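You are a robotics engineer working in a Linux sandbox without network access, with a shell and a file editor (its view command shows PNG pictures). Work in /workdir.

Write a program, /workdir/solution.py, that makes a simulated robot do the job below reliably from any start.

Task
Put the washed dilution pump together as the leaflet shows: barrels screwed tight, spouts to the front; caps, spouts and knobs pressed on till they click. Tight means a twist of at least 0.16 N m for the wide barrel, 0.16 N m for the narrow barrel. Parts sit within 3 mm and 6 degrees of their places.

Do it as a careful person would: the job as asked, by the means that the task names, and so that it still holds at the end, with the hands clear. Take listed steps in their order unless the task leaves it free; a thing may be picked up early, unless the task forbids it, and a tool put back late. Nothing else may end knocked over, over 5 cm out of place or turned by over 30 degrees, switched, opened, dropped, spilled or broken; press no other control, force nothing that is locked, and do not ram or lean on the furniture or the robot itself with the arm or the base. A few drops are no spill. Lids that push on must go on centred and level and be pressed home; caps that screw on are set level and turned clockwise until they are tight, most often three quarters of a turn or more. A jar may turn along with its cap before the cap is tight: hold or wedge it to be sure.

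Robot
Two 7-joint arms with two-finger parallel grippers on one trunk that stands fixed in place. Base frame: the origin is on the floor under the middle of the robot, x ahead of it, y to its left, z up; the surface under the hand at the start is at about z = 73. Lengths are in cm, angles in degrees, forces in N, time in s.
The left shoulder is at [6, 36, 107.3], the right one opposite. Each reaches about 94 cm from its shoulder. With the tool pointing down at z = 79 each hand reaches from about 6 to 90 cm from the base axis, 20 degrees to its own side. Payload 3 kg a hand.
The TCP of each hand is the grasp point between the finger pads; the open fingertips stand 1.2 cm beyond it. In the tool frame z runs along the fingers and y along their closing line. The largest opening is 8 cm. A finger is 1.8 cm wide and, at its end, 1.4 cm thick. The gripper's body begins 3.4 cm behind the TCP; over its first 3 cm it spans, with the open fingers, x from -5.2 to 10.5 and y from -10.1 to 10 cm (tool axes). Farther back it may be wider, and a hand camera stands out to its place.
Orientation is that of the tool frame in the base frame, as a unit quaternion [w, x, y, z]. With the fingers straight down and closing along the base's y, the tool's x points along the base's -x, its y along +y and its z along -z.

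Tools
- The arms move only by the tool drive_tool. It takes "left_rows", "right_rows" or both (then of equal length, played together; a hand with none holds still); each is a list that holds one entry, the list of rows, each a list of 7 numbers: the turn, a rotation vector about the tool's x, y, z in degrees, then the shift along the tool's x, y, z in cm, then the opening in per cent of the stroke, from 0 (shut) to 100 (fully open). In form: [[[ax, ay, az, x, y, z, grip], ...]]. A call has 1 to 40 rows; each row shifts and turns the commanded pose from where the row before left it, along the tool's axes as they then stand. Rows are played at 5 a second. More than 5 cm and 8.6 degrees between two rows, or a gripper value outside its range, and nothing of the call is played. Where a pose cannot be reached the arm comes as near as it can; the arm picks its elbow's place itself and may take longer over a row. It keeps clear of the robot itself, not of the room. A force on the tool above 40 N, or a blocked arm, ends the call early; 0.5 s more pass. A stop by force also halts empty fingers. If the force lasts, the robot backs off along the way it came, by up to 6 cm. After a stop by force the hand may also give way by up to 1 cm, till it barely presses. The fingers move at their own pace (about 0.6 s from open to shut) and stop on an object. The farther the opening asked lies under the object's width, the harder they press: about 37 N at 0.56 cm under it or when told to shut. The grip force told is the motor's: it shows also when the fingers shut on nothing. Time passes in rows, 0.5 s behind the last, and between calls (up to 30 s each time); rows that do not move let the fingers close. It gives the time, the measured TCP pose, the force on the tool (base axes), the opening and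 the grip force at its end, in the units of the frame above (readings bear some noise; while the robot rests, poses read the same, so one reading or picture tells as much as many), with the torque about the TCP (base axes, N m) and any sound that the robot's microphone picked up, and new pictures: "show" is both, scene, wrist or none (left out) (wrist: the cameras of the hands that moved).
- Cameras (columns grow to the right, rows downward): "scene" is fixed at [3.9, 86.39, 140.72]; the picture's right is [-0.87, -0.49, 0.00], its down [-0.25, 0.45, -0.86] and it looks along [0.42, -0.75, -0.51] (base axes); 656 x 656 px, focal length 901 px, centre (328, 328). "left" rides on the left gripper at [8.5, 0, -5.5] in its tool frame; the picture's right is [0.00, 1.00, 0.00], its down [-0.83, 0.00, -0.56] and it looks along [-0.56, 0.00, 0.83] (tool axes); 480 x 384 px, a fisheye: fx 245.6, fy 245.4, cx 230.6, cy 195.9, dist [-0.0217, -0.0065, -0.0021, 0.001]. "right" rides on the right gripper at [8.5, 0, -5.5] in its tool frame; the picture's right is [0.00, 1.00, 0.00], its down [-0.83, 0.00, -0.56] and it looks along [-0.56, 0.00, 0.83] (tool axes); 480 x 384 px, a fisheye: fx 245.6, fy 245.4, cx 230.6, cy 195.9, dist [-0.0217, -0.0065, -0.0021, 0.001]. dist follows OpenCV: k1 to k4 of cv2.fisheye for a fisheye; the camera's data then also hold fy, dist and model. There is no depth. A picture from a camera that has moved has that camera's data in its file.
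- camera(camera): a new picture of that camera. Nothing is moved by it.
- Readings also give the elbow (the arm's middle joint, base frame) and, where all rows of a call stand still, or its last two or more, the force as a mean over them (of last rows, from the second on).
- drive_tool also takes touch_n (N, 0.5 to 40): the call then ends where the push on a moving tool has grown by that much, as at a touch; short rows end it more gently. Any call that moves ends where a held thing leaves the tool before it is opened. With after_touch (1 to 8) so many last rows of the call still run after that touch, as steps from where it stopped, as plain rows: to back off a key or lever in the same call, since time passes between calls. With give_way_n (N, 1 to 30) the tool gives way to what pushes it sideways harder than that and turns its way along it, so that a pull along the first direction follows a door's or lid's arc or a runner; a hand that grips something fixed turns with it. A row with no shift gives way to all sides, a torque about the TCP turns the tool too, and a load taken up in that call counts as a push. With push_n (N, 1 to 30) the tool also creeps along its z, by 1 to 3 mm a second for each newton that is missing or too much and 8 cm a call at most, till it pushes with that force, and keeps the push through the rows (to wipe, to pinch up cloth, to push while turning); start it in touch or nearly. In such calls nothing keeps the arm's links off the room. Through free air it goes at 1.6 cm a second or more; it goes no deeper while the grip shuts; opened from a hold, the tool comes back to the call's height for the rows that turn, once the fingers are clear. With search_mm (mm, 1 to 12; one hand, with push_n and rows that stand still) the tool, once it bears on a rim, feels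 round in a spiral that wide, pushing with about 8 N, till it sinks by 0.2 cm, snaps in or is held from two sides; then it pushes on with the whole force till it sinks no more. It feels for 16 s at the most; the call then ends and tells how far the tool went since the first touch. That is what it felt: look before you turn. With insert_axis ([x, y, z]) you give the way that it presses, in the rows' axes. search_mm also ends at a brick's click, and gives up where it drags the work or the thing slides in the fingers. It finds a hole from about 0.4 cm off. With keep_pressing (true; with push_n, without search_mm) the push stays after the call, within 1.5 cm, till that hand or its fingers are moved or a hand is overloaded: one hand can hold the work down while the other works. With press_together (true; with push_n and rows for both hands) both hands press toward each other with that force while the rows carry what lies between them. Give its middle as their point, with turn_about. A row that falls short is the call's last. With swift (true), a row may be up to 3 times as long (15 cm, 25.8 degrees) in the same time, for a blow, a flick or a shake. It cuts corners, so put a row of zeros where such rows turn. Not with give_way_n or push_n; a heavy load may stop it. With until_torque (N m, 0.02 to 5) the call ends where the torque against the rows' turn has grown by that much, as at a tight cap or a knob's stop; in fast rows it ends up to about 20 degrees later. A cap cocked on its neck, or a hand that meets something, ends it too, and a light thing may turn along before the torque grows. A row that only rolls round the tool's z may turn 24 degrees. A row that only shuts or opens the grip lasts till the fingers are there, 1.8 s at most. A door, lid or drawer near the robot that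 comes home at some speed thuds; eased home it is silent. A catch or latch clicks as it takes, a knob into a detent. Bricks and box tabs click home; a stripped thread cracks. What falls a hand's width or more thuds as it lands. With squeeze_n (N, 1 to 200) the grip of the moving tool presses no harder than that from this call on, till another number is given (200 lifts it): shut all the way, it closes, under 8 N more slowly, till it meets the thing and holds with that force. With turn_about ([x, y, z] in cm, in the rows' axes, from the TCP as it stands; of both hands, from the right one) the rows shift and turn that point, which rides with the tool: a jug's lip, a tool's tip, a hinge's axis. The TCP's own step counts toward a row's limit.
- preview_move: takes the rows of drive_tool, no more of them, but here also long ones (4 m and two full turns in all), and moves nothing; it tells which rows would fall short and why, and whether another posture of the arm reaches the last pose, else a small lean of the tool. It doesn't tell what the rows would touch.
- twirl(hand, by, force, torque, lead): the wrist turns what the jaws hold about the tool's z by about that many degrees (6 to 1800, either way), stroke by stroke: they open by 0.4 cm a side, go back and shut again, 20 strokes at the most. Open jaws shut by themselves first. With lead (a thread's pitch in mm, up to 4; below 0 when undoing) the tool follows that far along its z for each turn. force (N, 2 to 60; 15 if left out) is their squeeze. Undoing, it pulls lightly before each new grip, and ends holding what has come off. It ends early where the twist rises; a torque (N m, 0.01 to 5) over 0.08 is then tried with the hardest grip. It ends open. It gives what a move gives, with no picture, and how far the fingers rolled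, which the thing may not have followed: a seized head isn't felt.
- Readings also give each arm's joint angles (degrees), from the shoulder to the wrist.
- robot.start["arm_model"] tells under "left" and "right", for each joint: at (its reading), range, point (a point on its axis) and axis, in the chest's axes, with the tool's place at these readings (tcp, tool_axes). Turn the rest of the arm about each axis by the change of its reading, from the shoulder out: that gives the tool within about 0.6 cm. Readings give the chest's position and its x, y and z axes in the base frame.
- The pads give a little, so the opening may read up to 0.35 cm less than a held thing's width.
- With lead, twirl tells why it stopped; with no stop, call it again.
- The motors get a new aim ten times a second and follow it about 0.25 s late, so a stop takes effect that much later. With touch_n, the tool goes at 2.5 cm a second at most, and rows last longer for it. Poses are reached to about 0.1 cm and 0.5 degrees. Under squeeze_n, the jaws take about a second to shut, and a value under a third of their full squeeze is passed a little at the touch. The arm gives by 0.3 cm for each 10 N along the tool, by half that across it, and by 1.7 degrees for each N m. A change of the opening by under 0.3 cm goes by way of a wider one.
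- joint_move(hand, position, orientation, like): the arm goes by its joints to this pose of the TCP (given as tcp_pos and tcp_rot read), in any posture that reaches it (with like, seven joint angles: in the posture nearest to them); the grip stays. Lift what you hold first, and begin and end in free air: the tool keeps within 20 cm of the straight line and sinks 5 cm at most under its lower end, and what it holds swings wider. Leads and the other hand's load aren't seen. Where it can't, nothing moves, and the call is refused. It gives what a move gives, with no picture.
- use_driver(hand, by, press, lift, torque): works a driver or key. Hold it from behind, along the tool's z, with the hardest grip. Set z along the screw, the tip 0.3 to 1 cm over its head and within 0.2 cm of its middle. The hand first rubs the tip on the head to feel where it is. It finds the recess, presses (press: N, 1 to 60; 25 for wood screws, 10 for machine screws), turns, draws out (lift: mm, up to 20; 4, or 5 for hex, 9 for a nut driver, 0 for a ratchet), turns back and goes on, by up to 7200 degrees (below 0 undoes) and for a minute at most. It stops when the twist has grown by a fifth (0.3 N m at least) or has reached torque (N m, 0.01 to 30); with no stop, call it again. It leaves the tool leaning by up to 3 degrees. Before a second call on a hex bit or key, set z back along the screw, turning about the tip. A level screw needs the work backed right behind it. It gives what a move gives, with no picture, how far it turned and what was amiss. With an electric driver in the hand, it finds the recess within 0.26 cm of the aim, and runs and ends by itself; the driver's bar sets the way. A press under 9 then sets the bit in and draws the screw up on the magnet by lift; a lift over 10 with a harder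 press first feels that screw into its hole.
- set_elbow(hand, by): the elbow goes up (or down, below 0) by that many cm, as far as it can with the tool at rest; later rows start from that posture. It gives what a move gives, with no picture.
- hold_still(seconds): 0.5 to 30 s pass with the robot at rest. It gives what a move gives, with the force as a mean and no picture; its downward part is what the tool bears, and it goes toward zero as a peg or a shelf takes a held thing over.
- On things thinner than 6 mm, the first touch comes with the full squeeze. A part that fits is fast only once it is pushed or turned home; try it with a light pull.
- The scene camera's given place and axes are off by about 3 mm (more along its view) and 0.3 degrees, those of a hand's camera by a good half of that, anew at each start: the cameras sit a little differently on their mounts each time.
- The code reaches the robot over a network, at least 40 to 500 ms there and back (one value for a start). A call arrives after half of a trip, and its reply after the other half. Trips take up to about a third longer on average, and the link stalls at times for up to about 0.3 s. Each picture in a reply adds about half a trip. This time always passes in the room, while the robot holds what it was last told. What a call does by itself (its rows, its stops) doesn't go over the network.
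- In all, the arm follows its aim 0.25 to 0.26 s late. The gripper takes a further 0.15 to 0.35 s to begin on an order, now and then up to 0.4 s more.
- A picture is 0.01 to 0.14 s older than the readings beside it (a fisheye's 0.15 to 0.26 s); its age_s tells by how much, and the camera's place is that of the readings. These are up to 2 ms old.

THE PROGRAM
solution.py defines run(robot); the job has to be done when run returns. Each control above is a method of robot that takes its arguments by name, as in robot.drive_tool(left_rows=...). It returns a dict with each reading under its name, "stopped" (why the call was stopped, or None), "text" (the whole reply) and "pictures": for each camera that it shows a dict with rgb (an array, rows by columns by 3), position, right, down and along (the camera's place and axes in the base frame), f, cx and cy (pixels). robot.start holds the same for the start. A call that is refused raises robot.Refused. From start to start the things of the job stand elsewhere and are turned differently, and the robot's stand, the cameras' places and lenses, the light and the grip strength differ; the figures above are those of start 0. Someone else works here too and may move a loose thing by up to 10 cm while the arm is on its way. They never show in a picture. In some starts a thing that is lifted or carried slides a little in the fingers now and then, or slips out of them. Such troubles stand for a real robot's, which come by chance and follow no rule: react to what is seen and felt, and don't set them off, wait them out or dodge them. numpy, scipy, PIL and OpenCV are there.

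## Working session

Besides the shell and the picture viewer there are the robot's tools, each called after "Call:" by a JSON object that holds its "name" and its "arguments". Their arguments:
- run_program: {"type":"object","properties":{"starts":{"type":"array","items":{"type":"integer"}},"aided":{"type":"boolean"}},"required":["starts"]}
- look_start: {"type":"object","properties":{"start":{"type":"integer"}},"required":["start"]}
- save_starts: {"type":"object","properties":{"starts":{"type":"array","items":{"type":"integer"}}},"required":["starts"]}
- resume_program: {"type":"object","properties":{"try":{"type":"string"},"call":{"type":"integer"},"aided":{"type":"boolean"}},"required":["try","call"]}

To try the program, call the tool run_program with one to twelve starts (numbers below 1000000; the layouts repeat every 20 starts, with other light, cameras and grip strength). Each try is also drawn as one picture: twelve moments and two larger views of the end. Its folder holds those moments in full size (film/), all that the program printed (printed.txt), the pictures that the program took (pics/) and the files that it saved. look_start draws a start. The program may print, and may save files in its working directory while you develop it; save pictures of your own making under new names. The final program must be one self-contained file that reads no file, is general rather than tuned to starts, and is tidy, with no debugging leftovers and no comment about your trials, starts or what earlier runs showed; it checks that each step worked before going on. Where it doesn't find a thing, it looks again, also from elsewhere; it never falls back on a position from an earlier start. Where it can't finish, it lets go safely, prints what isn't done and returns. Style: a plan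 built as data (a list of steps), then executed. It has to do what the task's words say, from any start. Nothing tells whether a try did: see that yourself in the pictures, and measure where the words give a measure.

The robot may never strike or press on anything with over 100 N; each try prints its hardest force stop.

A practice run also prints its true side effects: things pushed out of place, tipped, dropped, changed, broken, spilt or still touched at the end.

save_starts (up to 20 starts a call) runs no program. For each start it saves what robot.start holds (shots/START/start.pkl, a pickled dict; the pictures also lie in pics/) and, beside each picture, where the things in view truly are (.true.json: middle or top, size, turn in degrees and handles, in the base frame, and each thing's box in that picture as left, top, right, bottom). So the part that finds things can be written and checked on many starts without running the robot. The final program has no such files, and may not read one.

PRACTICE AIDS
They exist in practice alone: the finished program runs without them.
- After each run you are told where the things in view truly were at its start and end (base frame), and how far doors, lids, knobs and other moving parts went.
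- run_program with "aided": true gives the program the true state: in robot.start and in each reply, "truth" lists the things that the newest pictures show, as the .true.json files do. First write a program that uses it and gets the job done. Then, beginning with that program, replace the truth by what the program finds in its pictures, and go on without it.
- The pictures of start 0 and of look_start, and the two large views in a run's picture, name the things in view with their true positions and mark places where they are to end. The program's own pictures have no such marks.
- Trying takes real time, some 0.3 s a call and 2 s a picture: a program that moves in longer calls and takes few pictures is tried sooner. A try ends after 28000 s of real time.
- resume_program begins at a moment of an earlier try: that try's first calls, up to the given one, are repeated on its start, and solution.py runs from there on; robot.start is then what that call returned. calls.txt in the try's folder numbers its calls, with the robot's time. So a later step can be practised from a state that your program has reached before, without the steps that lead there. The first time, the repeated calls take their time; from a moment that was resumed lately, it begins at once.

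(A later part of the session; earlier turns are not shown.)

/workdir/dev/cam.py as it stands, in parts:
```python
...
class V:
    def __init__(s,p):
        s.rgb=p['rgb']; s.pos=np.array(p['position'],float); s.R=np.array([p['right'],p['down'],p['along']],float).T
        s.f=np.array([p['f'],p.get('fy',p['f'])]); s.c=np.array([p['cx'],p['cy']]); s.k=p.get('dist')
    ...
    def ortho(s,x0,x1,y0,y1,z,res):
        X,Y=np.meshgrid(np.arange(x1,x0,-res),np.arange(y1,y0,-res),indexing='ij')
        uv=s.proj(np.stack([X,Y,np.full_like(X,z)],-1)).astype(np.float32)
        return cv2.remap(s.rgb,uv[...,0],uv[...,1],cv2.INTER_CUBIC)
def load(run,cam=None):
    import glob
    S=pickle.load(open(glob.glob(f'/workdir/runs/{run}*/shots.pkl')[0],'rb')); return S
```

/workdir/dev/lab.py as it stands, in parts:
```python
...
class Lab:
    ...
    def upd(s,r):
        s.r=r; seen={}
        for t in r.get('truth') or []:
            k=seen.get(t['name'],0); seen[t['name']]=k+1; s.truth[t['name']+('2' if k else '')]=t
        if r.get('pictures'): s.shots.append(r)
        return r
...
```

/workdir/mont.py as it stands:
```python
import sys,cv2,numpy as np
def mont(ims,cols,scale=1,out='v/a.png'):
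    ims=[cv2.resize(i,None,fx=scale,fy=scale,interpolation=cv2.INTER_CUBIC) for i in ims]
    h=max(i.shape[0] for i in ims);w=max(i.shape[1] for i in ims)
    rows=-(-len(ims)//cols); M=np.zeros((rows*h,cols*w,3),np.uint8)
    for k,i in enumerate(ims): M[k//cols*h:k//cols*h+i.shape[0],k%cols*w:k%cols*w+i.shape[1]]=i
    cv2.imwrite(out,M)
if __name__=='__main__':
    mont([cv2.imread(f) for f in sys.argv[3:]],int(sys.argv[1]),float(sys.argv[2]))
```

View /workdir/v/a.png

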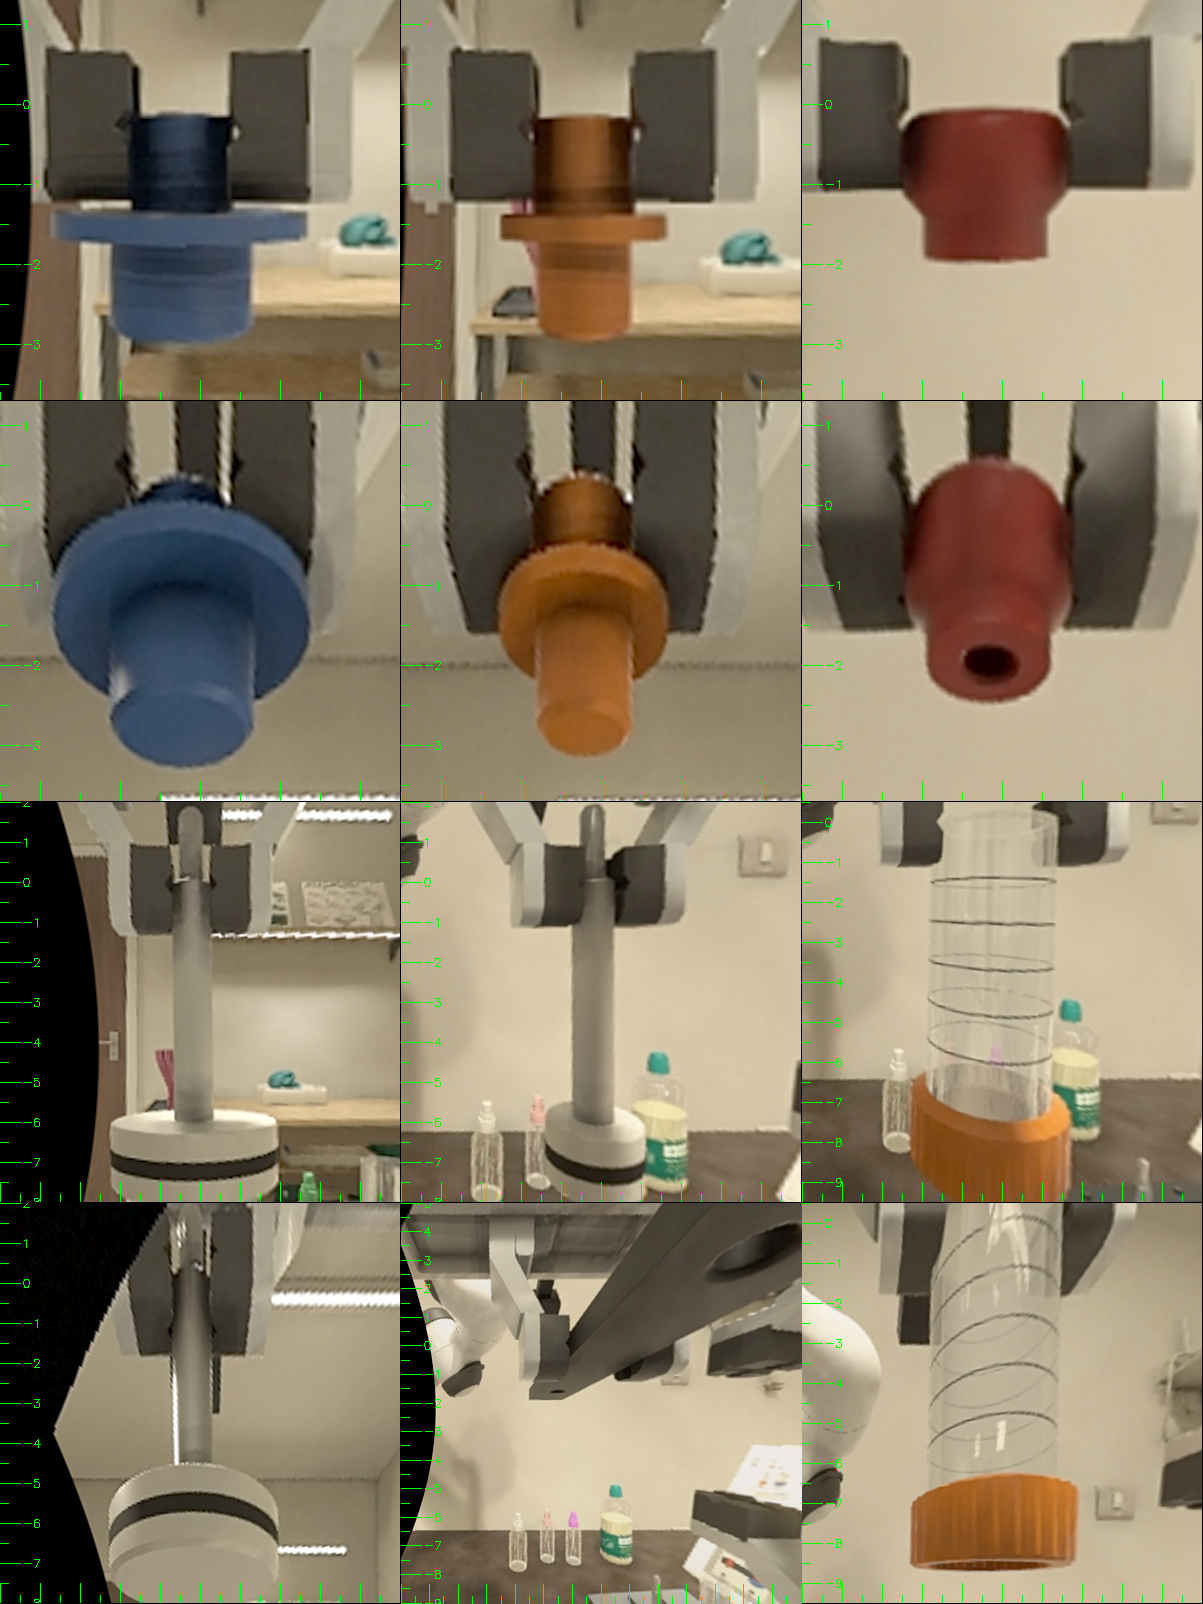

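```bash
cd /workdir; cat > t.py <<'E'
import sys; sys.path.insert(0,'dev')
from cam import *
from mont import mont
S=load('004')[1:]+load('003')[2:5]
vs=[V(r['pictures']['right']) for r in S]
ims=[]
def grid(im,x1,y1,res):
    im=np.ascontiguousarray(im[...,::-1])
    for x in range(40,66,2): 
        k=int((x1-x)/res); cv2.line(im,(0,k),(10,k),(0,255,0)); cv2.putText(im,str(x),(12,k+4),0,.4,(0,255,0))
    for y in range(-20,8,2):
        k=int((y1-y)/res); cv2.line(im,(k,0),(k,10),(0,255,0)); cv2.putText(im,str(y),(k-8,22),0,.4,(0,255,0))
    return im
for z in (77.5,78,78.5,79,79.5,74):
    ims.append(grid(np.mean([(v.ortho(43,61,-20,5,z,.04)/255.)**2 for v in vs],0).__mul__(255).astype(np.uint8),61,5,.04))
mont(ims,2)
E
python3 t.py
```

```text
(no output)
```

View /workdir/v/a.png

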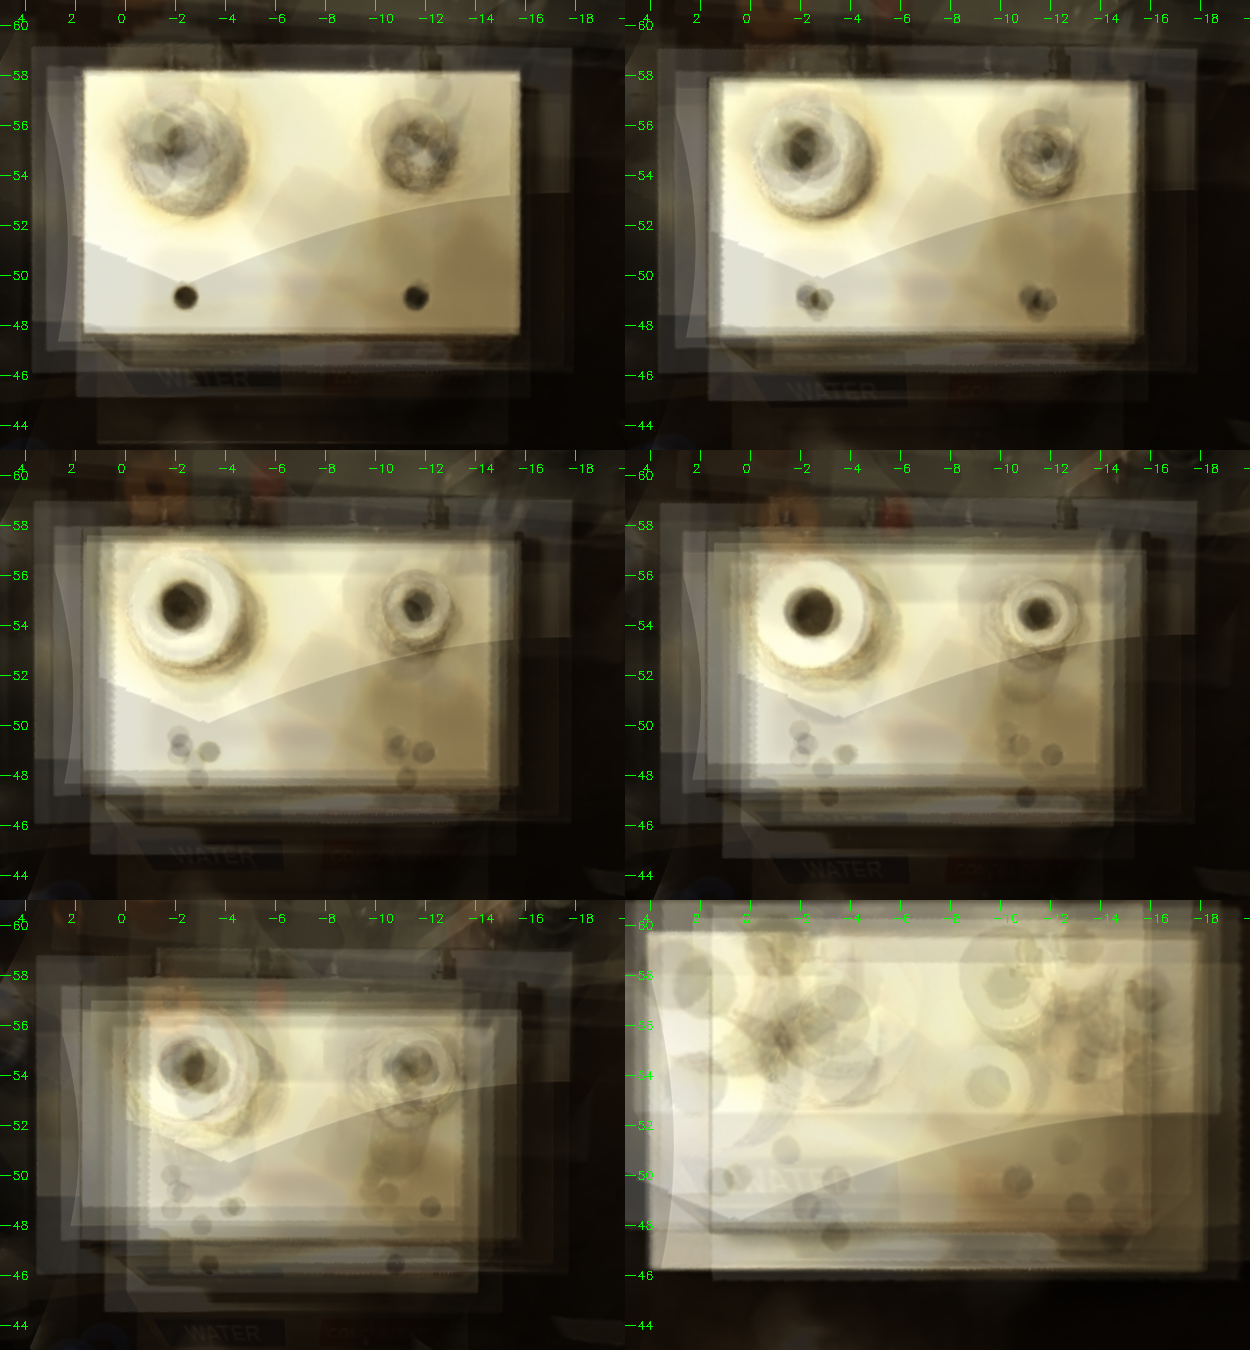

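```bash
mkdir -p /workdir/src; cd /workdir; cat > src/a_geometry.py <<'E'
import functools
import itertools
from dataclasses import dataclass, field

import cv2
import numpy as np
from scipy import ndimage
from scipy.spatial.transform import Rotation


# ----------------------------------------------------------------------------- poses (4 x 4, cm)

X, Y, Z = np.eye(3)


def unit(v):
    v = np.asarray(v, float)
    return v / (np.linalg.norm(v, axis=-1, keepdims=True) + 1e-12)


def turn(axis, degrees):
    return Rotation.from_rotvec(np.asarray(axis, float) * degrees, degrees=True).as_matrix()


def turn_vector(rot):
    return Rotation.from_matrix(rot).as_rotvec(degrees=True)


def angle_between(a, b):
    return float(np.degrees(np.arccos(np.clip(unit(a) @ unit(b), -1, 1))))


def swing(a, b):
    """The smallest rotation that takes direction a to direction b."""
    axis = np.cross(a, b)
    if np.linalg.norm(axis) < 1e-9:
        axis = np.cross(a, X if abs(a[0]) < 0.9 else Y)
    return turn(unit(axis), angle_between(a, b))


def bearing(degrees):
    return np.array([np.cos(np.radians(degrees)), np.sin(np.radians(degrees)), 0.0])


def pose_of(position=(0, 0, 0), rot=None):
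    pose = np.eye(4)
    pose[:3, 3] = position
    if rot is not None:
        pose[:3, :3] = rot
    return pose


def inverse(pose):
    return pose_of(-pose[:3, :3].T @ pose[:3, 3], pose[:3, :3].T)


def carry(pose, points):
    return np.asarray(points, float) @ pose[:3, :3].T + pose[:3, 3]


def shifted(pose, by):
    return pose_of(pose[:3, 3] + by, pose[:3, :3])


def turned(pose, rot, about):
    return pose_of(about + rot @ (pose[:3, 3] - about), rot @ pose[:3, :3])


def tilt_of(pose):
    return angle_between(pose[:3, 2], Z)


def steps_between(a, b, pitch):
    """Middles of equal steps of about this pitch from a to b."""
    count = max(1, round(abs(b - a) / pitch))
    return a + (np.arange(count) + 0.5) / count * (b - a)


def grid(*axes):
    return np.stack(np.meshgrid(*axes, indexing="ij"), -1).reshape(-1, len(axes))

E
cat > src/b_shapes.py <<'E'

# ----------------------------------------------------------------------------- shapes

def slab(start, step, low, high):
    """Where the lines start + t * step enter and leave low..high."""
    step = np.where(np.abs(step) < 1e-9, 1e-9, step)
    a, b = (low - start) / step, (high - start) / step
    return np.minimum(a, b), np.maximum(a, b)


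def circle(radius, z, pitch):
    angle = steps_between(0, 2 * np.pi, min(pitch / radius, 0.5))
    c, s = np.cos(angle), np.sin(angle)
    return np.stack([radius * c, radius * s, z + 0 * c], 1), np.stack([-s, c, 0 * c], 1)


class Piece:
    """A simple body. It gives its edges as seen from an eye, where rays meet it, and its distance."""
    inset = 0.02

    def __init__(self, paint=None, at=None):
        self.paint = paint
        self.at = np.eye(4) if at is None else at


class Round(Piece):
    """A turned body about z with a profile of (radius, z) corners."""

    def __init__(self, profile, paint=None, at=None, rims=True):
        super().__init__(paint, at)
        self.profile, self.rims = profile, rims
        self.bands = [(a, b) for a, b in zip(profile, profile[1:]) if b[1] > a[1]]
        self.radii, self.lows, self.highs = np.array(
            [(min(a[0], b[0]), a[1], b[1]) for a, b in self.bands]).T[:, :, None]

    def edges(self, eye, pitch):
        found = [circle(r, z, pitch) for r, z in self.profile] if self.rims else []
        for (r0, z0), (r1, z1) in self.bands:
            slope = (r1 - r0) / (z1 - z0)
            cosine = (r0 + slope * (eye[2] - z0)) / (np.hypot(*eye[:2]) + 1e-9)
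            if abs(cosine) < 1:
                z = steps_between(z0, z1, pitch)[:, None]
                for side in (1, -1):
                    out = bearing(np.degrees(np.arctan2(eye[1], eye[0]) + side * np.arccos(cosine)))
                    found.append((out * (r0 + slope * (z - z0)) + z * Z, unit(out * slope + Z) + 0 * z))
        return found

    def meet(self, eye, rays):
        a = rays[:, 0] ** 2 + rays[:, 1] ** 2 + 1e-12
        b = rays[:, :2] @ eye[:2]
        square = b * b - a * (eye[:2] @ eye[:2] - (self.radii - self.inset) ** 2)
        root = np.sqrt(np.maximum(square, 0))
        enter, leave = slab(eye[2], rays[:, 2], self.lows, self.highs)
        enter, leave = np.maximum(enter, (-b - root) / a), np.minimum(leave, (root - b) / a)
        return np.where((square > 0) & (enter < leave) & (leave > 0), enter, np.inf).min(0)

    def distance(self, points):
        radii = np.array([[max(a[0], b[0])] for a, b in self.bands])
        out = np.hypot(points[:, 0], points[:, 1]) - radii
        over = np.maximum(self.lows - points[:, 2], points[:, 2] - self.highs)
        return (np.hypot(np.maximum(out, 0), np.maximum(over, 0)) + np.minimum(np.maximum(out, over), 0)).min(0)

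    def skin(self, pitch):
        levels = list(self.profile) + [(a[0], z) for a, b in self.bands for z in steps_between(a[1], b[1], pitch)]
        return np.concatenate([circle(r, z, pitch)[0] for r, z in levels])


class Box(Piece):
    def __init__(self, low, high, paint=None, at=None):
        super().__init__(paint, at)
        self.low, self.high = np.minimum(low, high), np.maximum(low, high)

    def edges(self, eye, pitch):
        found = []
        for k in range(3):
            spans = list(zip(self.low, self.high))
            spans[k] = steps_between(*spans[k], pitch)
            points = grid(*spans)
            found.append((points, np.eye(3)[k] + 0 * points))
        return found

    def meet(self, eye, rays):
        enter, leave = slab(eye, rays, self.low + self.inset, self.high - self.inset)
        enter, leave = enter.max(1), leave.min(1)
        return np.where((enter < leave) & (leave > 0), enter, np.inf)

    def distance(self, points):
        out = np.maximum(self.low - points, points - self.high)
        return np.linalg.norm(np.maximum(out, 0), axis=1) + np.minimum(out.max(1), 0)

    def skin(self, pitch):
        points = grid(*[np.linspace(a, b, 2 + int((b - a) / pitch)) for a, b in zip(self.low, self.high)])
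        return points[self.distance(points) > -1e-6]


class Ball(Piece):
    def __init__(self, radius):
        super().__init__(None, pose_of(radius * Z))
        self.radius = radius

    def edges(self, eye, pitch):
        near = self.radius ** 2 / np.linalg.norm(eye)
        points, tangents = circle(np.sqrt(self.radius ** 2 - near ** 2), near, pitch)
        facing = swing(Z, unit(eye))
        return [(points @ facing.T, tangents @ facing.T)]

    def meet(self, eye, rays):
        b = rays @ eye
        square = b * b - eye @ eye + (self.radius - self.inset) ** 2
        return np.where(square > 0, -b - np.sqrt(np.abs(square)), np.inf)

    def distance(self, points):
        return np.linalg.norm(points, axis=1) - self.radius

    def skin(self, pitch):
        directions = grid(*[(-1, 0, 1)] * 3)
        return self.radius * unit(directions[directions.any(1)])


class Shape:
    """A rigid thing: solid pieces, clear pieces that hide nothing, and dark round holes (x, y, z, radius, facing)."""

    def __init__(self, pieces, holes=(), clear=(), pitch=0.2):
        self.pieces, self.holes, self.clear, self.pitch = list(pieces), holes, list(clear), pitch
        self.skin = np.concatenate([carry(p.at, p.skin(0.7)) for p in self.pieces + self.clear])
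        self.middle = (self.skin.min(0) + self.skin.max(0)) / 2
        self.reach = np.linalg.norm(self.skin - self.middle, axis=1).max()
        self.height = self.skin[:, 2].max()

    def meet(self, eye, rays):
        return np.min([p.meet(carry(inverse(p.at), eye), rays @ p.at[:3, :3]) for p in self.pieces], 0)

    def distance(self, points):
        return np.min([p.distance(carry(inverse(p.at), points)) for p in self.pieces + self.clear], 0)

    def outline(self, eye, coarse=1.0):
        """Visible edge points, the direction across each edge, and the paint that lies in that direction."""
        pitch = self.pitch * coarse
        found = [(carry(p.at, points), tangents @ p.at[:3, :3].T, [p.paint or ""] * len(points))
                 for p in self.pieces + self.clear for points, tangents in p.edges(carry(inverse(p.at), eye), pitch)]
        points, tangents, paints = (np.concatenate(column) for column in zip(*found))
        paints = paints.astype("U6")
        across = unit(np.cross(tangents, points - eye))
        aside = 0.006 * np.linalg.norm(eye - self.middle) * across
        ahead, behind = (np.isfinite(self.meet(eye, unit(points + s * aside - eye))) for s in (1, -1))
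        across[behind & ~ahead] *= -1
        paints[ahead == behind] = ""
        for x, y, z, radius, facing in self.holes:
            if (eye[2] - z) * facing > 0.15 * np.linalg.norm(eye - (x, y, z)):
                rim, along = circle(radius, z, min(pitch / 2, radius / 3))
                inward = unit(np.cross(along, rim + (x, y, 0) - eye))
                inward *= -np.sign(np.sum(inward[:, :2] * rim[:, :2], 1))[:, None]
                points, across = np.vstack([points, rim + (x, y, 0)]), np.vstack([across, inward])
                paints = np.append(paints, ["dark"] * len(rim))
        seen = self.meet(eye, unit(points - eye)) > np.linalg.norm(points - eye, axis=1) - 0.04
        return points[seen], across[seen], paints[seen]


def rod(radius, low, high, paint=None, at=None, rims=True):
    return Round([(radius, low), (radius, high)], paint, at, rims)


def tube(radius, a, b):
    a, b = np.array(a, float), np.array(b, float)
    return rod(radius, 0, np.linalg.norm(b - a), at=pose_of(a, swing(Z, unit(b - a))), rims=False)


@functools.lru_cache(maxsize=64)
def gripper_shape(opening):
    """The hand's own bulk as its camera sees it, in the tool frame."""
    pieces = [Box((-2.1, -10.2, -10.0), (2.1, 10.2, -3.3))]
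    for side in (1, -1):
        face = side * opening / 2
        pieces.append(Box((-0.95, face - side * 0.05, -0.85), (0.95, face + side * 1.55, 1.25)))
        pieces.append(Box((-1.05, face + side * 1.0, -2.0), (1.05, face + side * 2.2, -0.6)))
        pieces.append(Box((-1.1, face + side * 0.1, -4.0), (1.1, face + side * 2.75, -2.0)))
    return Shape(pieces)

E
cat > src/c_vision.py <<'E'

# ----------------------------------------------------------------------------- pictures

class Camera:
    """A lens, and the correction of its mount that calibration finds."""

    def __init__(self, picture):
        self.focal = np.array([picture["f"], picture.get("fy", picture["f"])], float)
        self.centre = np.array([picture["cx"], picture["cy"]], float)
        self.dist = picture.get("dist")
        self.size = np.array(picture["rgb"].shape[1::-1])
        self.mount = np.zeros(6)

    def bend(self, angle):
        if self.dist is None:
            return np.tan(np.minimum(angle, 1.5))
        k, square = self.dist, angle * angle
        return angle * (1 + square * (k[0] + square * (k[1] + square * (k[2] + square * k[3]))))

    def project(self, local):
        radius = np.hypot(local[..., 0], local[..., 1]) + 1e-9
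        scale = self.bend(np.arctan2(radius, local[..., 2])) / radius
        return local[..., :2] * scale[..., None] * self.focal + self.centre

    def unproject(self, pixels):
        flat = (pixels - self.centre) / self.focal
        angles = np.linspace(0, 1.5, 300)
        angle = np.interp(np.linalg.norm(flat, axis=-1), self.bend(angles), angles)[..., None]
        return np.concatenate([unit(flat) * np.sin(angle), np.cos(angle)], -1)


def sample(image, pixels):
    """Values of an image at pixel positions; nothing outside it."""
    flat = np.asarray(pixels, np.float32).reshape(-1, 2)
    padded = np.zeros((-(-max(len(flat), 1) // 1000) * 1000, 2), np.float32)
    padded[:len(flat)] = flat
    values = cv2.remap(image, padded.reshape(-1, 1000, 2), None, cv2.INTER_LINEAR)
    return values.reshape(len(padded), -1)[:len(flat)].reshape(pixels.shape[:-1] + image.shape[2:])


def blur(image, sigma):
    return cv2.GaussianBlur(image, (0, 0), sigma)


def gradients(image):
    return cv2.Scharr(image, -1, 1, 0) / 32, cv2.Scharr(image, -1, 0, 1) / 32


def ramp(value, low, high):
    return np.clip((value - low) / (high - low), 0, 1)


class View:
    """One picture, with the maps that are drawn from it."""
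    LENS_ANGLE = 1.02

    def __init__(self, camera, picture, tool=None, opening=None):
        self.camera, self.tool, self.opening = camera, tool, opening
        self.pixels = np.asarray(picture["rgb"], np.uint8)
        axes = np.array([picture["right"], picture["down"], picture["along"]], float).T
        self.told = pose_of(picture["position"], Rotation.from_matrix(axes).as_matrix())
        self.maps = {}

    @property
    def pose(self):
        return self.told @ pose_of(self.camera.mount[:3], turn(self.camera.mount[3:], 1))

    @property
    def eye(self):
        return carry(self.told, self.camera.mount[:3])

    def project(self, points):
        return self.camera.project(carry(inverse(self.pose), points))

    def rays(self, pixels):
        return self.camera.unproject(np.asarray(pixels, float)) @ self.pose[:3, :3].T

    def cached(self, key, make):
        if key not in self.maps:
            self.maps[key] = np.asarray(make(), np.float32)
        return self.maps[key]

    @property
    def rgb(self):
        return self.cached("rgb", lambda: blur(self.pixels.astype(np.float32), 0.6))

    def depth(self):
        """How far each pixel sees before the robot's own hand is in the way."""
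        def make():
            width, height = self.camera.size
            if self.tool is None:
                return np.pad(np.full((height - 6, width - 6), 1e3), 3)
            pixels = grid(np.arange(0.5, height, 2), np.arange(0.5, width, 2))[:, ::-1]
            to_tool = inverse(self.tool) @ self.pose
            local = self.camera.unproject(pixels)
            far = gripper_shape(round(self.opening, 1)).meet(to_tool[:3, 3], local @ to_tool[:3, :3].T)
            far = np.where(local[:, 2] > np.cos(self.LENS_ANGLE), np.minimum(far, 1e3), 0)
            far = ndimage.minimum_filter(far.reshape(height // 2, width // 2), 3, mode="constant")
            return far.repeat(2, 0).repeat(2, 1)
        return self.cached("depth", make)

    def sees(self, points, pixels=None):
        pixels = self.project(points) if pixels is None else pixels
        column, row = np.moveaxis(np.clip(np.rint(pixels), 0, self.camera.size - 1).astype(int), -1, 0)
        return np.linalg.norm(points - self.eye, axis=-1) < self.depth()[row, column]

    def paint(self, name):
        """How strongly each pixel shows this paint."""
        def make():
            r, g, b = np.moveaxis(self.rgb, -1, 0)
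            total = r + g + b + 20
            if name == "blue":
                return ramp((b - r) / total, 0.0, 0.2)
            if name == "orange":
                return ramp((r - b) / total, 0.14, 0.34) * ramp((g - b) / total, 0.04, 0.11)
            if name == "red":
                return ramp((r - g) / total, 0.1, 0.3) * ramp((g - b) / total, 0.15, 0.08)
            return np.log(total) * (1.0 if name == "white" else -1.0)
        return self.cached(name, make)

    def edge_field(self, name, sigma):
        """Edge directions: signed ones up a paint's slope or, with no paint, doubled angles of any edge."""
        def make():
            if name:
                gx, gy = gradients(self.paint(name))
                pair = np.dstack([gx, gy]) / np.sqrt(gx * gx + gy * gy + 0.06 ** 2)[..., None]
            else:
                gx, gy = gradients(np.log(self.rgb + 15))
                xx, yy, xy = (gx * gx).mean(2), (gy * gy).mean(2), (gx * gy).mean(2)
                pair = np.dstack([xx - yy, 2 * xy]) / (xx + yy + 0.035 ** 2)[..., None]
            return blur(pair, sigma)
        return self.cached((name, sigma), make)

    def trace(self, shape, pose, coarse=1.0):
        """The shape's outline in this picture: points, pixels, unit normals, pixels per cm across, paints."""
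        points, across, paints = shape.outline(carry(inverse(pose), self.eye), coarse)
        points, across = carry(pose, points), across @ pose[:3, :3].T
        along = unit(np.cross(points - self.eye, across))
        pixels, beside, ahead = self.project(np.stack([points, points + 0.01 * across, points + 0.01 * along]))
        normals = unit(ahead - pixels)[:, ::-1] * (1, -1)
        scale = np.sum((beside - pixels) * normals, 1) / 0.01
        return points, pixels, normals * np.sign(scale)[:, None], across * np.abs(scale)[:, None], paints

    def agreement(self, pixels, normals, paints, sigma):
        """For each outline pixel, from -1 to 1: is there such an edge in the picture?"""
        result = np.zeros(pixels.shape[:-1], np.float32)
        for name in set(paints):
            mine = paints == name
            nx, ny = normals[mine].T
            wanted = (nx, ny) if name else (nx * nx - ny * ny, 2 * nx * ny)
            found = sample(self.edge_field(name, sigma), pixels[..., mine, :])
            result[..., mine] = found[..., 0] * wanted[0] + found[..., 1] * wanted[1]
        return result

    def nearest_edges(self, pixels, normals, paints, window):
        """Offset along each normal to the best edge within about the window, and that edge's weight."""
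        offsets = np.arange(-np.ceil(window) - 2, np.ceil(window) + 2.1, 0.5)
        line = pixels[:, None] + normals[:, None] * offsets[:, None]
        colour = sample(self.rgb, line)
        level = colour.mean((1, 2))[:, None] + 30
        strength = np.linalg.norm(np.gradient(colour, axis=1), axis=2) * 2 / level
        for name in set(paints) - {""}:
            mine = paints == name
            slope = np.gradient(sample(self.paint(name), line[mine]), axis=1) * 2
            strength[mine] *= ramp(ndimage.maximum_filter1d(slope, 3, axis=1), 0.0, 0.08)
        left, middle, right = strength[:, :-2], strength[:, 1:-1], strength[:, 2:]
        liking = np.sqrt(middle) * np.exp(-0.5 * (offsets[1:-1] / window) ** 2)
        best = np.where((middle >= left) & (middle > right), liking, 0).argmax(1)
        left, middle, right = (a[np.arange(len(best)), best] for a in (left, middle, right))
        fine = np.clip(0.5 * (right - left) / np.maximum(2 * middle - left - right, 1e-6), -0.5, 0.5)
        return offsets[1:-1][best] + 0.5 * fine, middle ** 2 / (middle ** 2 + 0.08 ** 2)


# ----------------------------------------------------------------------------- fitting shapes to pictures

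FREE = (2.0, 2.0, 2.0, 20.0, 20.0, 20.0)
LEVEL = (2.0, 2.0, 2.0, 0.01, 0.01, 20.0)
MOUNT_DOUBT = np.array([0.17, 0.17, 0.17, 0.17, 0.17, 0.17])


def fit(shape, pose, views, doubt=FREE, axes=np.eye(3), windows=(5, 4, 3, 2, 1.5, 1.5), calibrate=False):
    """Moves a pose onto the pictures' edges. doubt: its spread in cm and degrees along and about the axes."""
    cameras = list({id(v.camera): v.camera for v in views}.values()) if calibrate else []
    stiffness = 1 / np.concatenate([doubt] + [MOUNT_DOUBT] * len(cameras)) ** 2
    moved = np.concatenate([np.zeros(6)] + [c.mount for c in cameras])
    for window in windows:
        middle = carry(pose, shape.middle)
        normal, pull = np.diag(stiffness), -stiffness * moved
        for view in views:
            traced = view.trace(shape, pose)
            points, pixels, normals, slope, paints = (a[view.sees(traced[0], traced[1])] for a in traced)
            if len(points) < 5:
                continue
            offset, weight = view.nearest_edges(pixels, normals, paints, window)
            weight *= 0.5 / (1 + (offset / (0.45 * window)) ** 2) ** 2
            rows = np.zeros((len(points), len(moved)))
            rows[:, :6] = np.hstack([slope @ axes, np.radians(np.cross(points - middle, slope) @ axes)])
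            if calibrate:
                k, own = 6 + 6 * cameras.index(view.camera), view.pose[:3, :3]
                rows[:, k:k + 6] = -np.hstack([slope @ own, np.radians(np.cross(points - view.eye, slope) @ own)])
            normal, pull = normal + rows.T @ (rows * weight[:, None]), pull + rows.T @ (weight * offset)
        step = np.linalg.solve(normal, pull)
        moved += step
        pose = shifted(turned(pose, turn(axes @ step[3:6], 1), middle), axes @ step[:3])
        for k, camera in enumerate(cameras):
            camera.mount = moved[6 + 6 * k:12 + 6 * k].copy()
    return pose


def match(shape, pose, views):
    """How well the pictures bear a pose out: near 0 for nothing, 0.5 and more for a clear thing."""
    total = count = 0.0
    for view in views:
        points, pixels, normals, _, paints = view.trace(shape, pose)
        seen = view.sees(points, pixels)
        if seen.any():
            weight = np.where(paints[seen] == "", 0.6, 1.0) / len(points)
            total += view.agreement(pixels[seen], normals[seen], paints[seen], 0.7) @ weight
            count += weight.sum()
    return total / max(count, 0.3)

E
cat > dev/lib.py <<'E'
import glob, pickle
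for _f in sorted(glob.glob('/workdir/src/[a-y]_*.py')): exec(compile(open(_f).read(),_f,'exec'))
np.set_printoptions(precision=2,suppress=True,linewidth=170)
def load(run): return pickle.load(open(glob.glob(f'/workdir/runs/{run}*/shots.pkl')[0],'rb'))
def tool_of(r,h):
    q=r[h+'_tcp_rot']; return pose_of(r[h+'_tcp_pos'],Rotation.from_quat([*q[1:],q[0]]).as_matrix())
def views_of(S,cams=None,names=('left','right')):
    cams={} if cams is None else cams; out=[]
    for r in S:
        for n,p in r['pictures'].items():
            if n in names:
                c=cams.setdefault(n,Camera(p)); v=View(c,p) if n=='scene' else View(c,p,tool_of(r,n),r[n+'_opening']); v.name=n; v.truth=r.get('truth'); out.append(v)
    return out
def draw(view,items,size=400,half=None,gamma=.75,dots=True):
    """crop around the first item, with outlines"""
    tr=[view.trace(s,p) for s,p in items]
    px=tr[0][1]; c=(px.min(0)+px.max(0))/2; half=half or (px.max(0)-px.min(0)).max()*.62+4; k=size/(2*half)
    M=np.array([[k,0,size/2-k*c[0]],[0,k,size/2-k*c[1]]])
    im=cv2.warpAffine(view.pixels[...,::-1].copy(),M,(size,size),flags=cv2.INTER_CUBIC); im=(255*(im/255.)**gamma).astype(np.uint8)
    for t in tr if dots else []:
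        for u,pt,s in zip(t[1],t[4],view.sees(t[0],t[1])):
            q=M@[*u,1]
            if s and np.abs(q).max()<1e4: cv2.circle(im,(int(q[0]*16),int(q[1]*16)),18,(0,255,0) if pt else (255,0,255),-1,cv2.LINE_AA,4)
    return im
import sys; sys.path.insert(0,'/workdir')
from mont import mont
E
cat > t.py <<'E'
import sys; sys.path.insert(0,'dev')
from lib import *
vs=views_of(load('004')[1:]+load('003')[2:5])
def base(d):
    lx,ly,h,px,py,ph,bx,by,sx,bh,r1,r2,h1,h2,hs=d
    return Shape([Box((-px,-py,0),(px,py,ph),None),Box((-lx,-ly,ph),(lx,ly,h),'white'),rod(r1,h,bh,at=pose_of((bx,by,0))),rod(r2,h,bh,at=pose_of((bx,-by,0)))],
      holes=[(bx,by,bh,h1,1),(bx,-by,bh,h2,1),(sx,by,h,hs,1),(sx,-by,h,hs,1)],pitch=.4)
d=np.array([5.25,8.7,4.45,6.7,11.1,1.0,1.65,4.6,-3.85,5.85,2.2,1.3,.95,.65,.47])
pose=pose_of((52.95,-7,73))
def tune(make,d,pose,vs,fixed=(),doubt=LEVEL,calibrate=False,n=6,w0=3):
    d=np.array(d,float)
    for it in range(n):
        pose=fit(make(d),pose,vs,doubt,windows=(max(1.5,w0-it*.5),1.5),calibrate=calibrate)
        A=[];b=[];W=[]
        for v in vs:
            t=v.trace(make(d),pose); s=v.sees(t[0],t[1]); P,px,nn,sl,pt=(a[s] for a in t)
            off,w=v.nearest_edges(px,nn,pt,max(1.5,w0-it*.5)); w=w/(1+(off/.8)**2)**2
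            J=np.zeros((len(P),len(d)))
            for k in range(len(d)):
                if k in fixed: continue
                e=d.copy(); e[k]+=.002; Q=v.trace(make(e),pose)[0]
                D=np.linalg.norm(P[:,None]-Q[None],axis=2); j=D.argmin(1); ok=D.min(1)<.01
                J[:,k]=np.sum((Q[j]-P)*sl,1)/.002*ok
            A.append(J);b.append(off);W.append(w)
        A,b,W=np.vstack(A),np.concatenate(b),np.concatenate(W)
        d+=np.linalg.solve(A.T@(A*W[:,None])+np.eye(len(d))*20,A.T@(W*b))
    print(d,pose[:3,3],turn_vector(pose[:3,:3]),'match',match(make(d),pose,vs),'rms',np.sqrt((W*b*b).sum()/W.sum()))
    return d,pose
if __name__=='__main__':
    d,pose=tune(base,d,pose,vs,doubt=(2,2,.001,.001,.001,5),calibrate=True,n=10); print(vs[0].camera.mount)
    mont([draw(v,[(base(d),pose)],size=650) for v in (vs[0],vs[2],vs[4],vs[7])],2)
E
cp t.py dev/tune.py; time python3 t.py
```

```text
[ 5.23  8.68  4.56  6.7  11.08  0.98  1.69  4.59 -3.82  5.77  2.24  1.33  0.97  0.65  0.46] [52.92 -7.04 73.  ] [-0.   -0.   -0.22] match 0.7318903314606386 rms 0.3995728129720102
[ 0.01 -0.02  0.06 -0.15  0.1   0.02]
real	0m26.288s
user	0m25.296s
sys	0m1.037s
```

View /workdir/v/a.png

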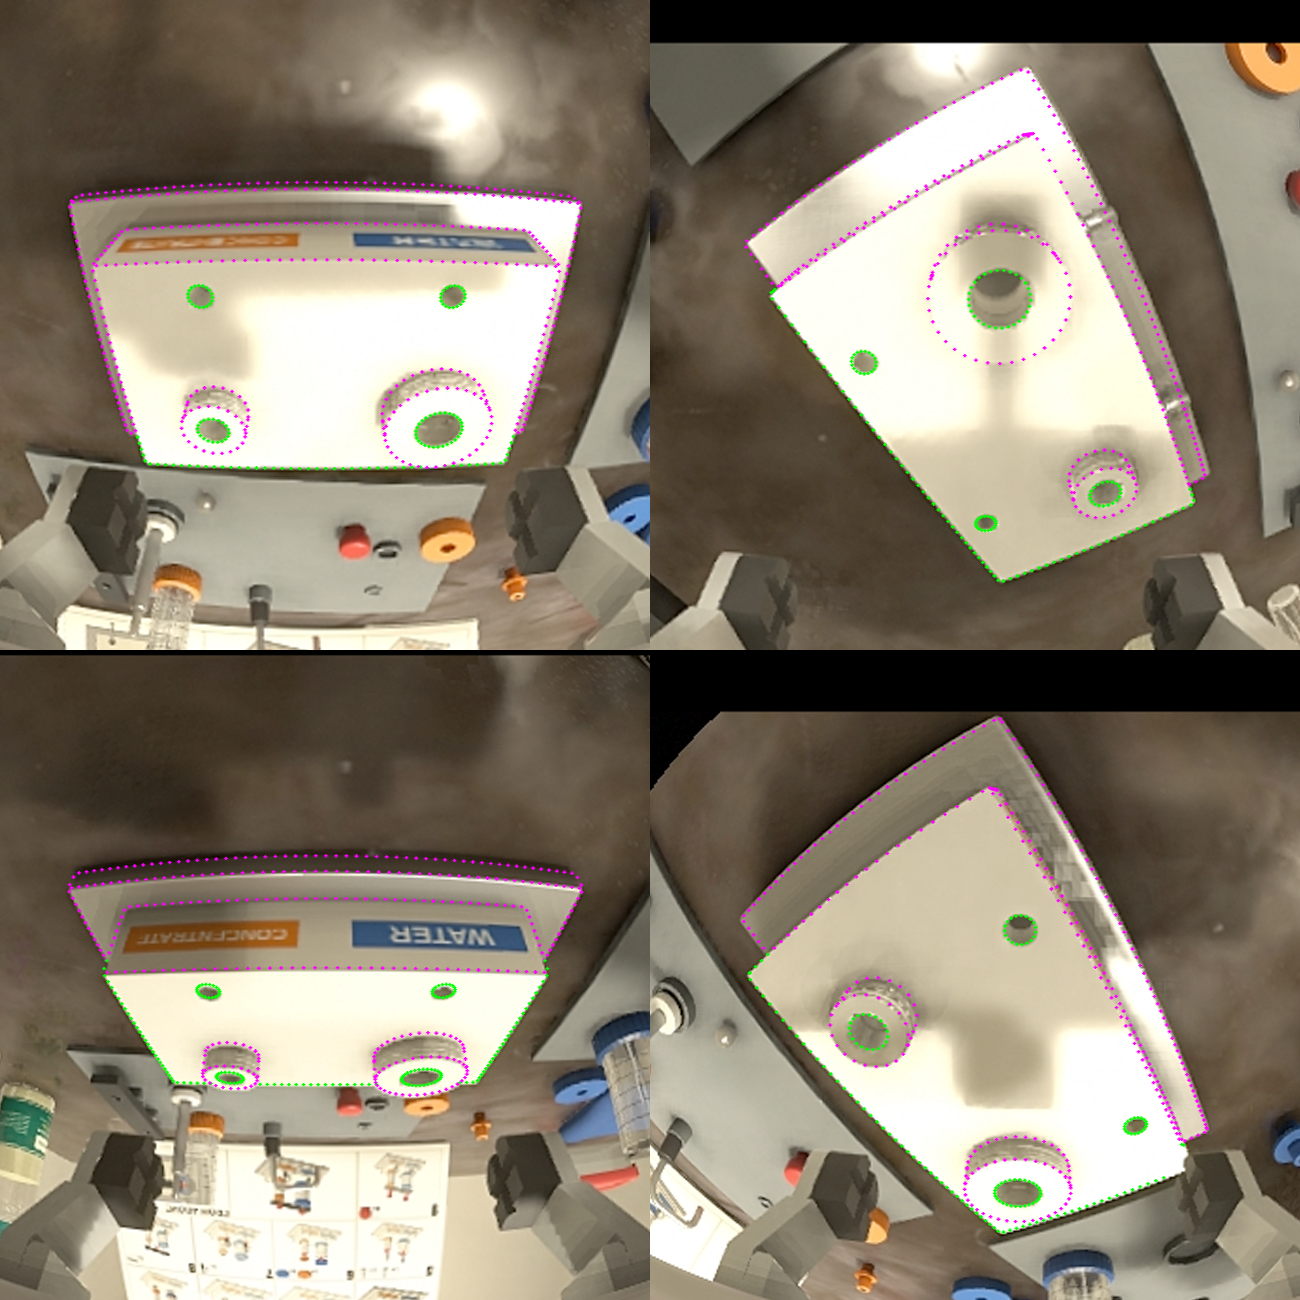

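```bash
cd /workdir; cat > t.py <<'E'
import sys; sys.path.insert(0,'dev')
from lib import *
S=load('006')[1:]
vs=views_of(S)
ims=[]
for k in (0,1,3,4,5,6,8,9,10):
    v=vs[4*k+1]; im=v.pixels[...,::-1].copy()
    m=(v.depth()<100).astype(np.uint8); im=cv2.resize(im,None,fx=2,fy=2,interpolation=cv2.INTER_CUBIC); m=cv2.resize(m,None,fx=2,fy=2,interpolation=cv2.INTER_NEAREST)
    im[cv2.morphologyEx(m,cv2.MORPH_GRADIENT,np.ones((2,2)))>0]=(0,255,0)
    ims.append(im[280:740,230:690])
mont(ims,3)
E
python3 t.py
```

```text
(no output)
```

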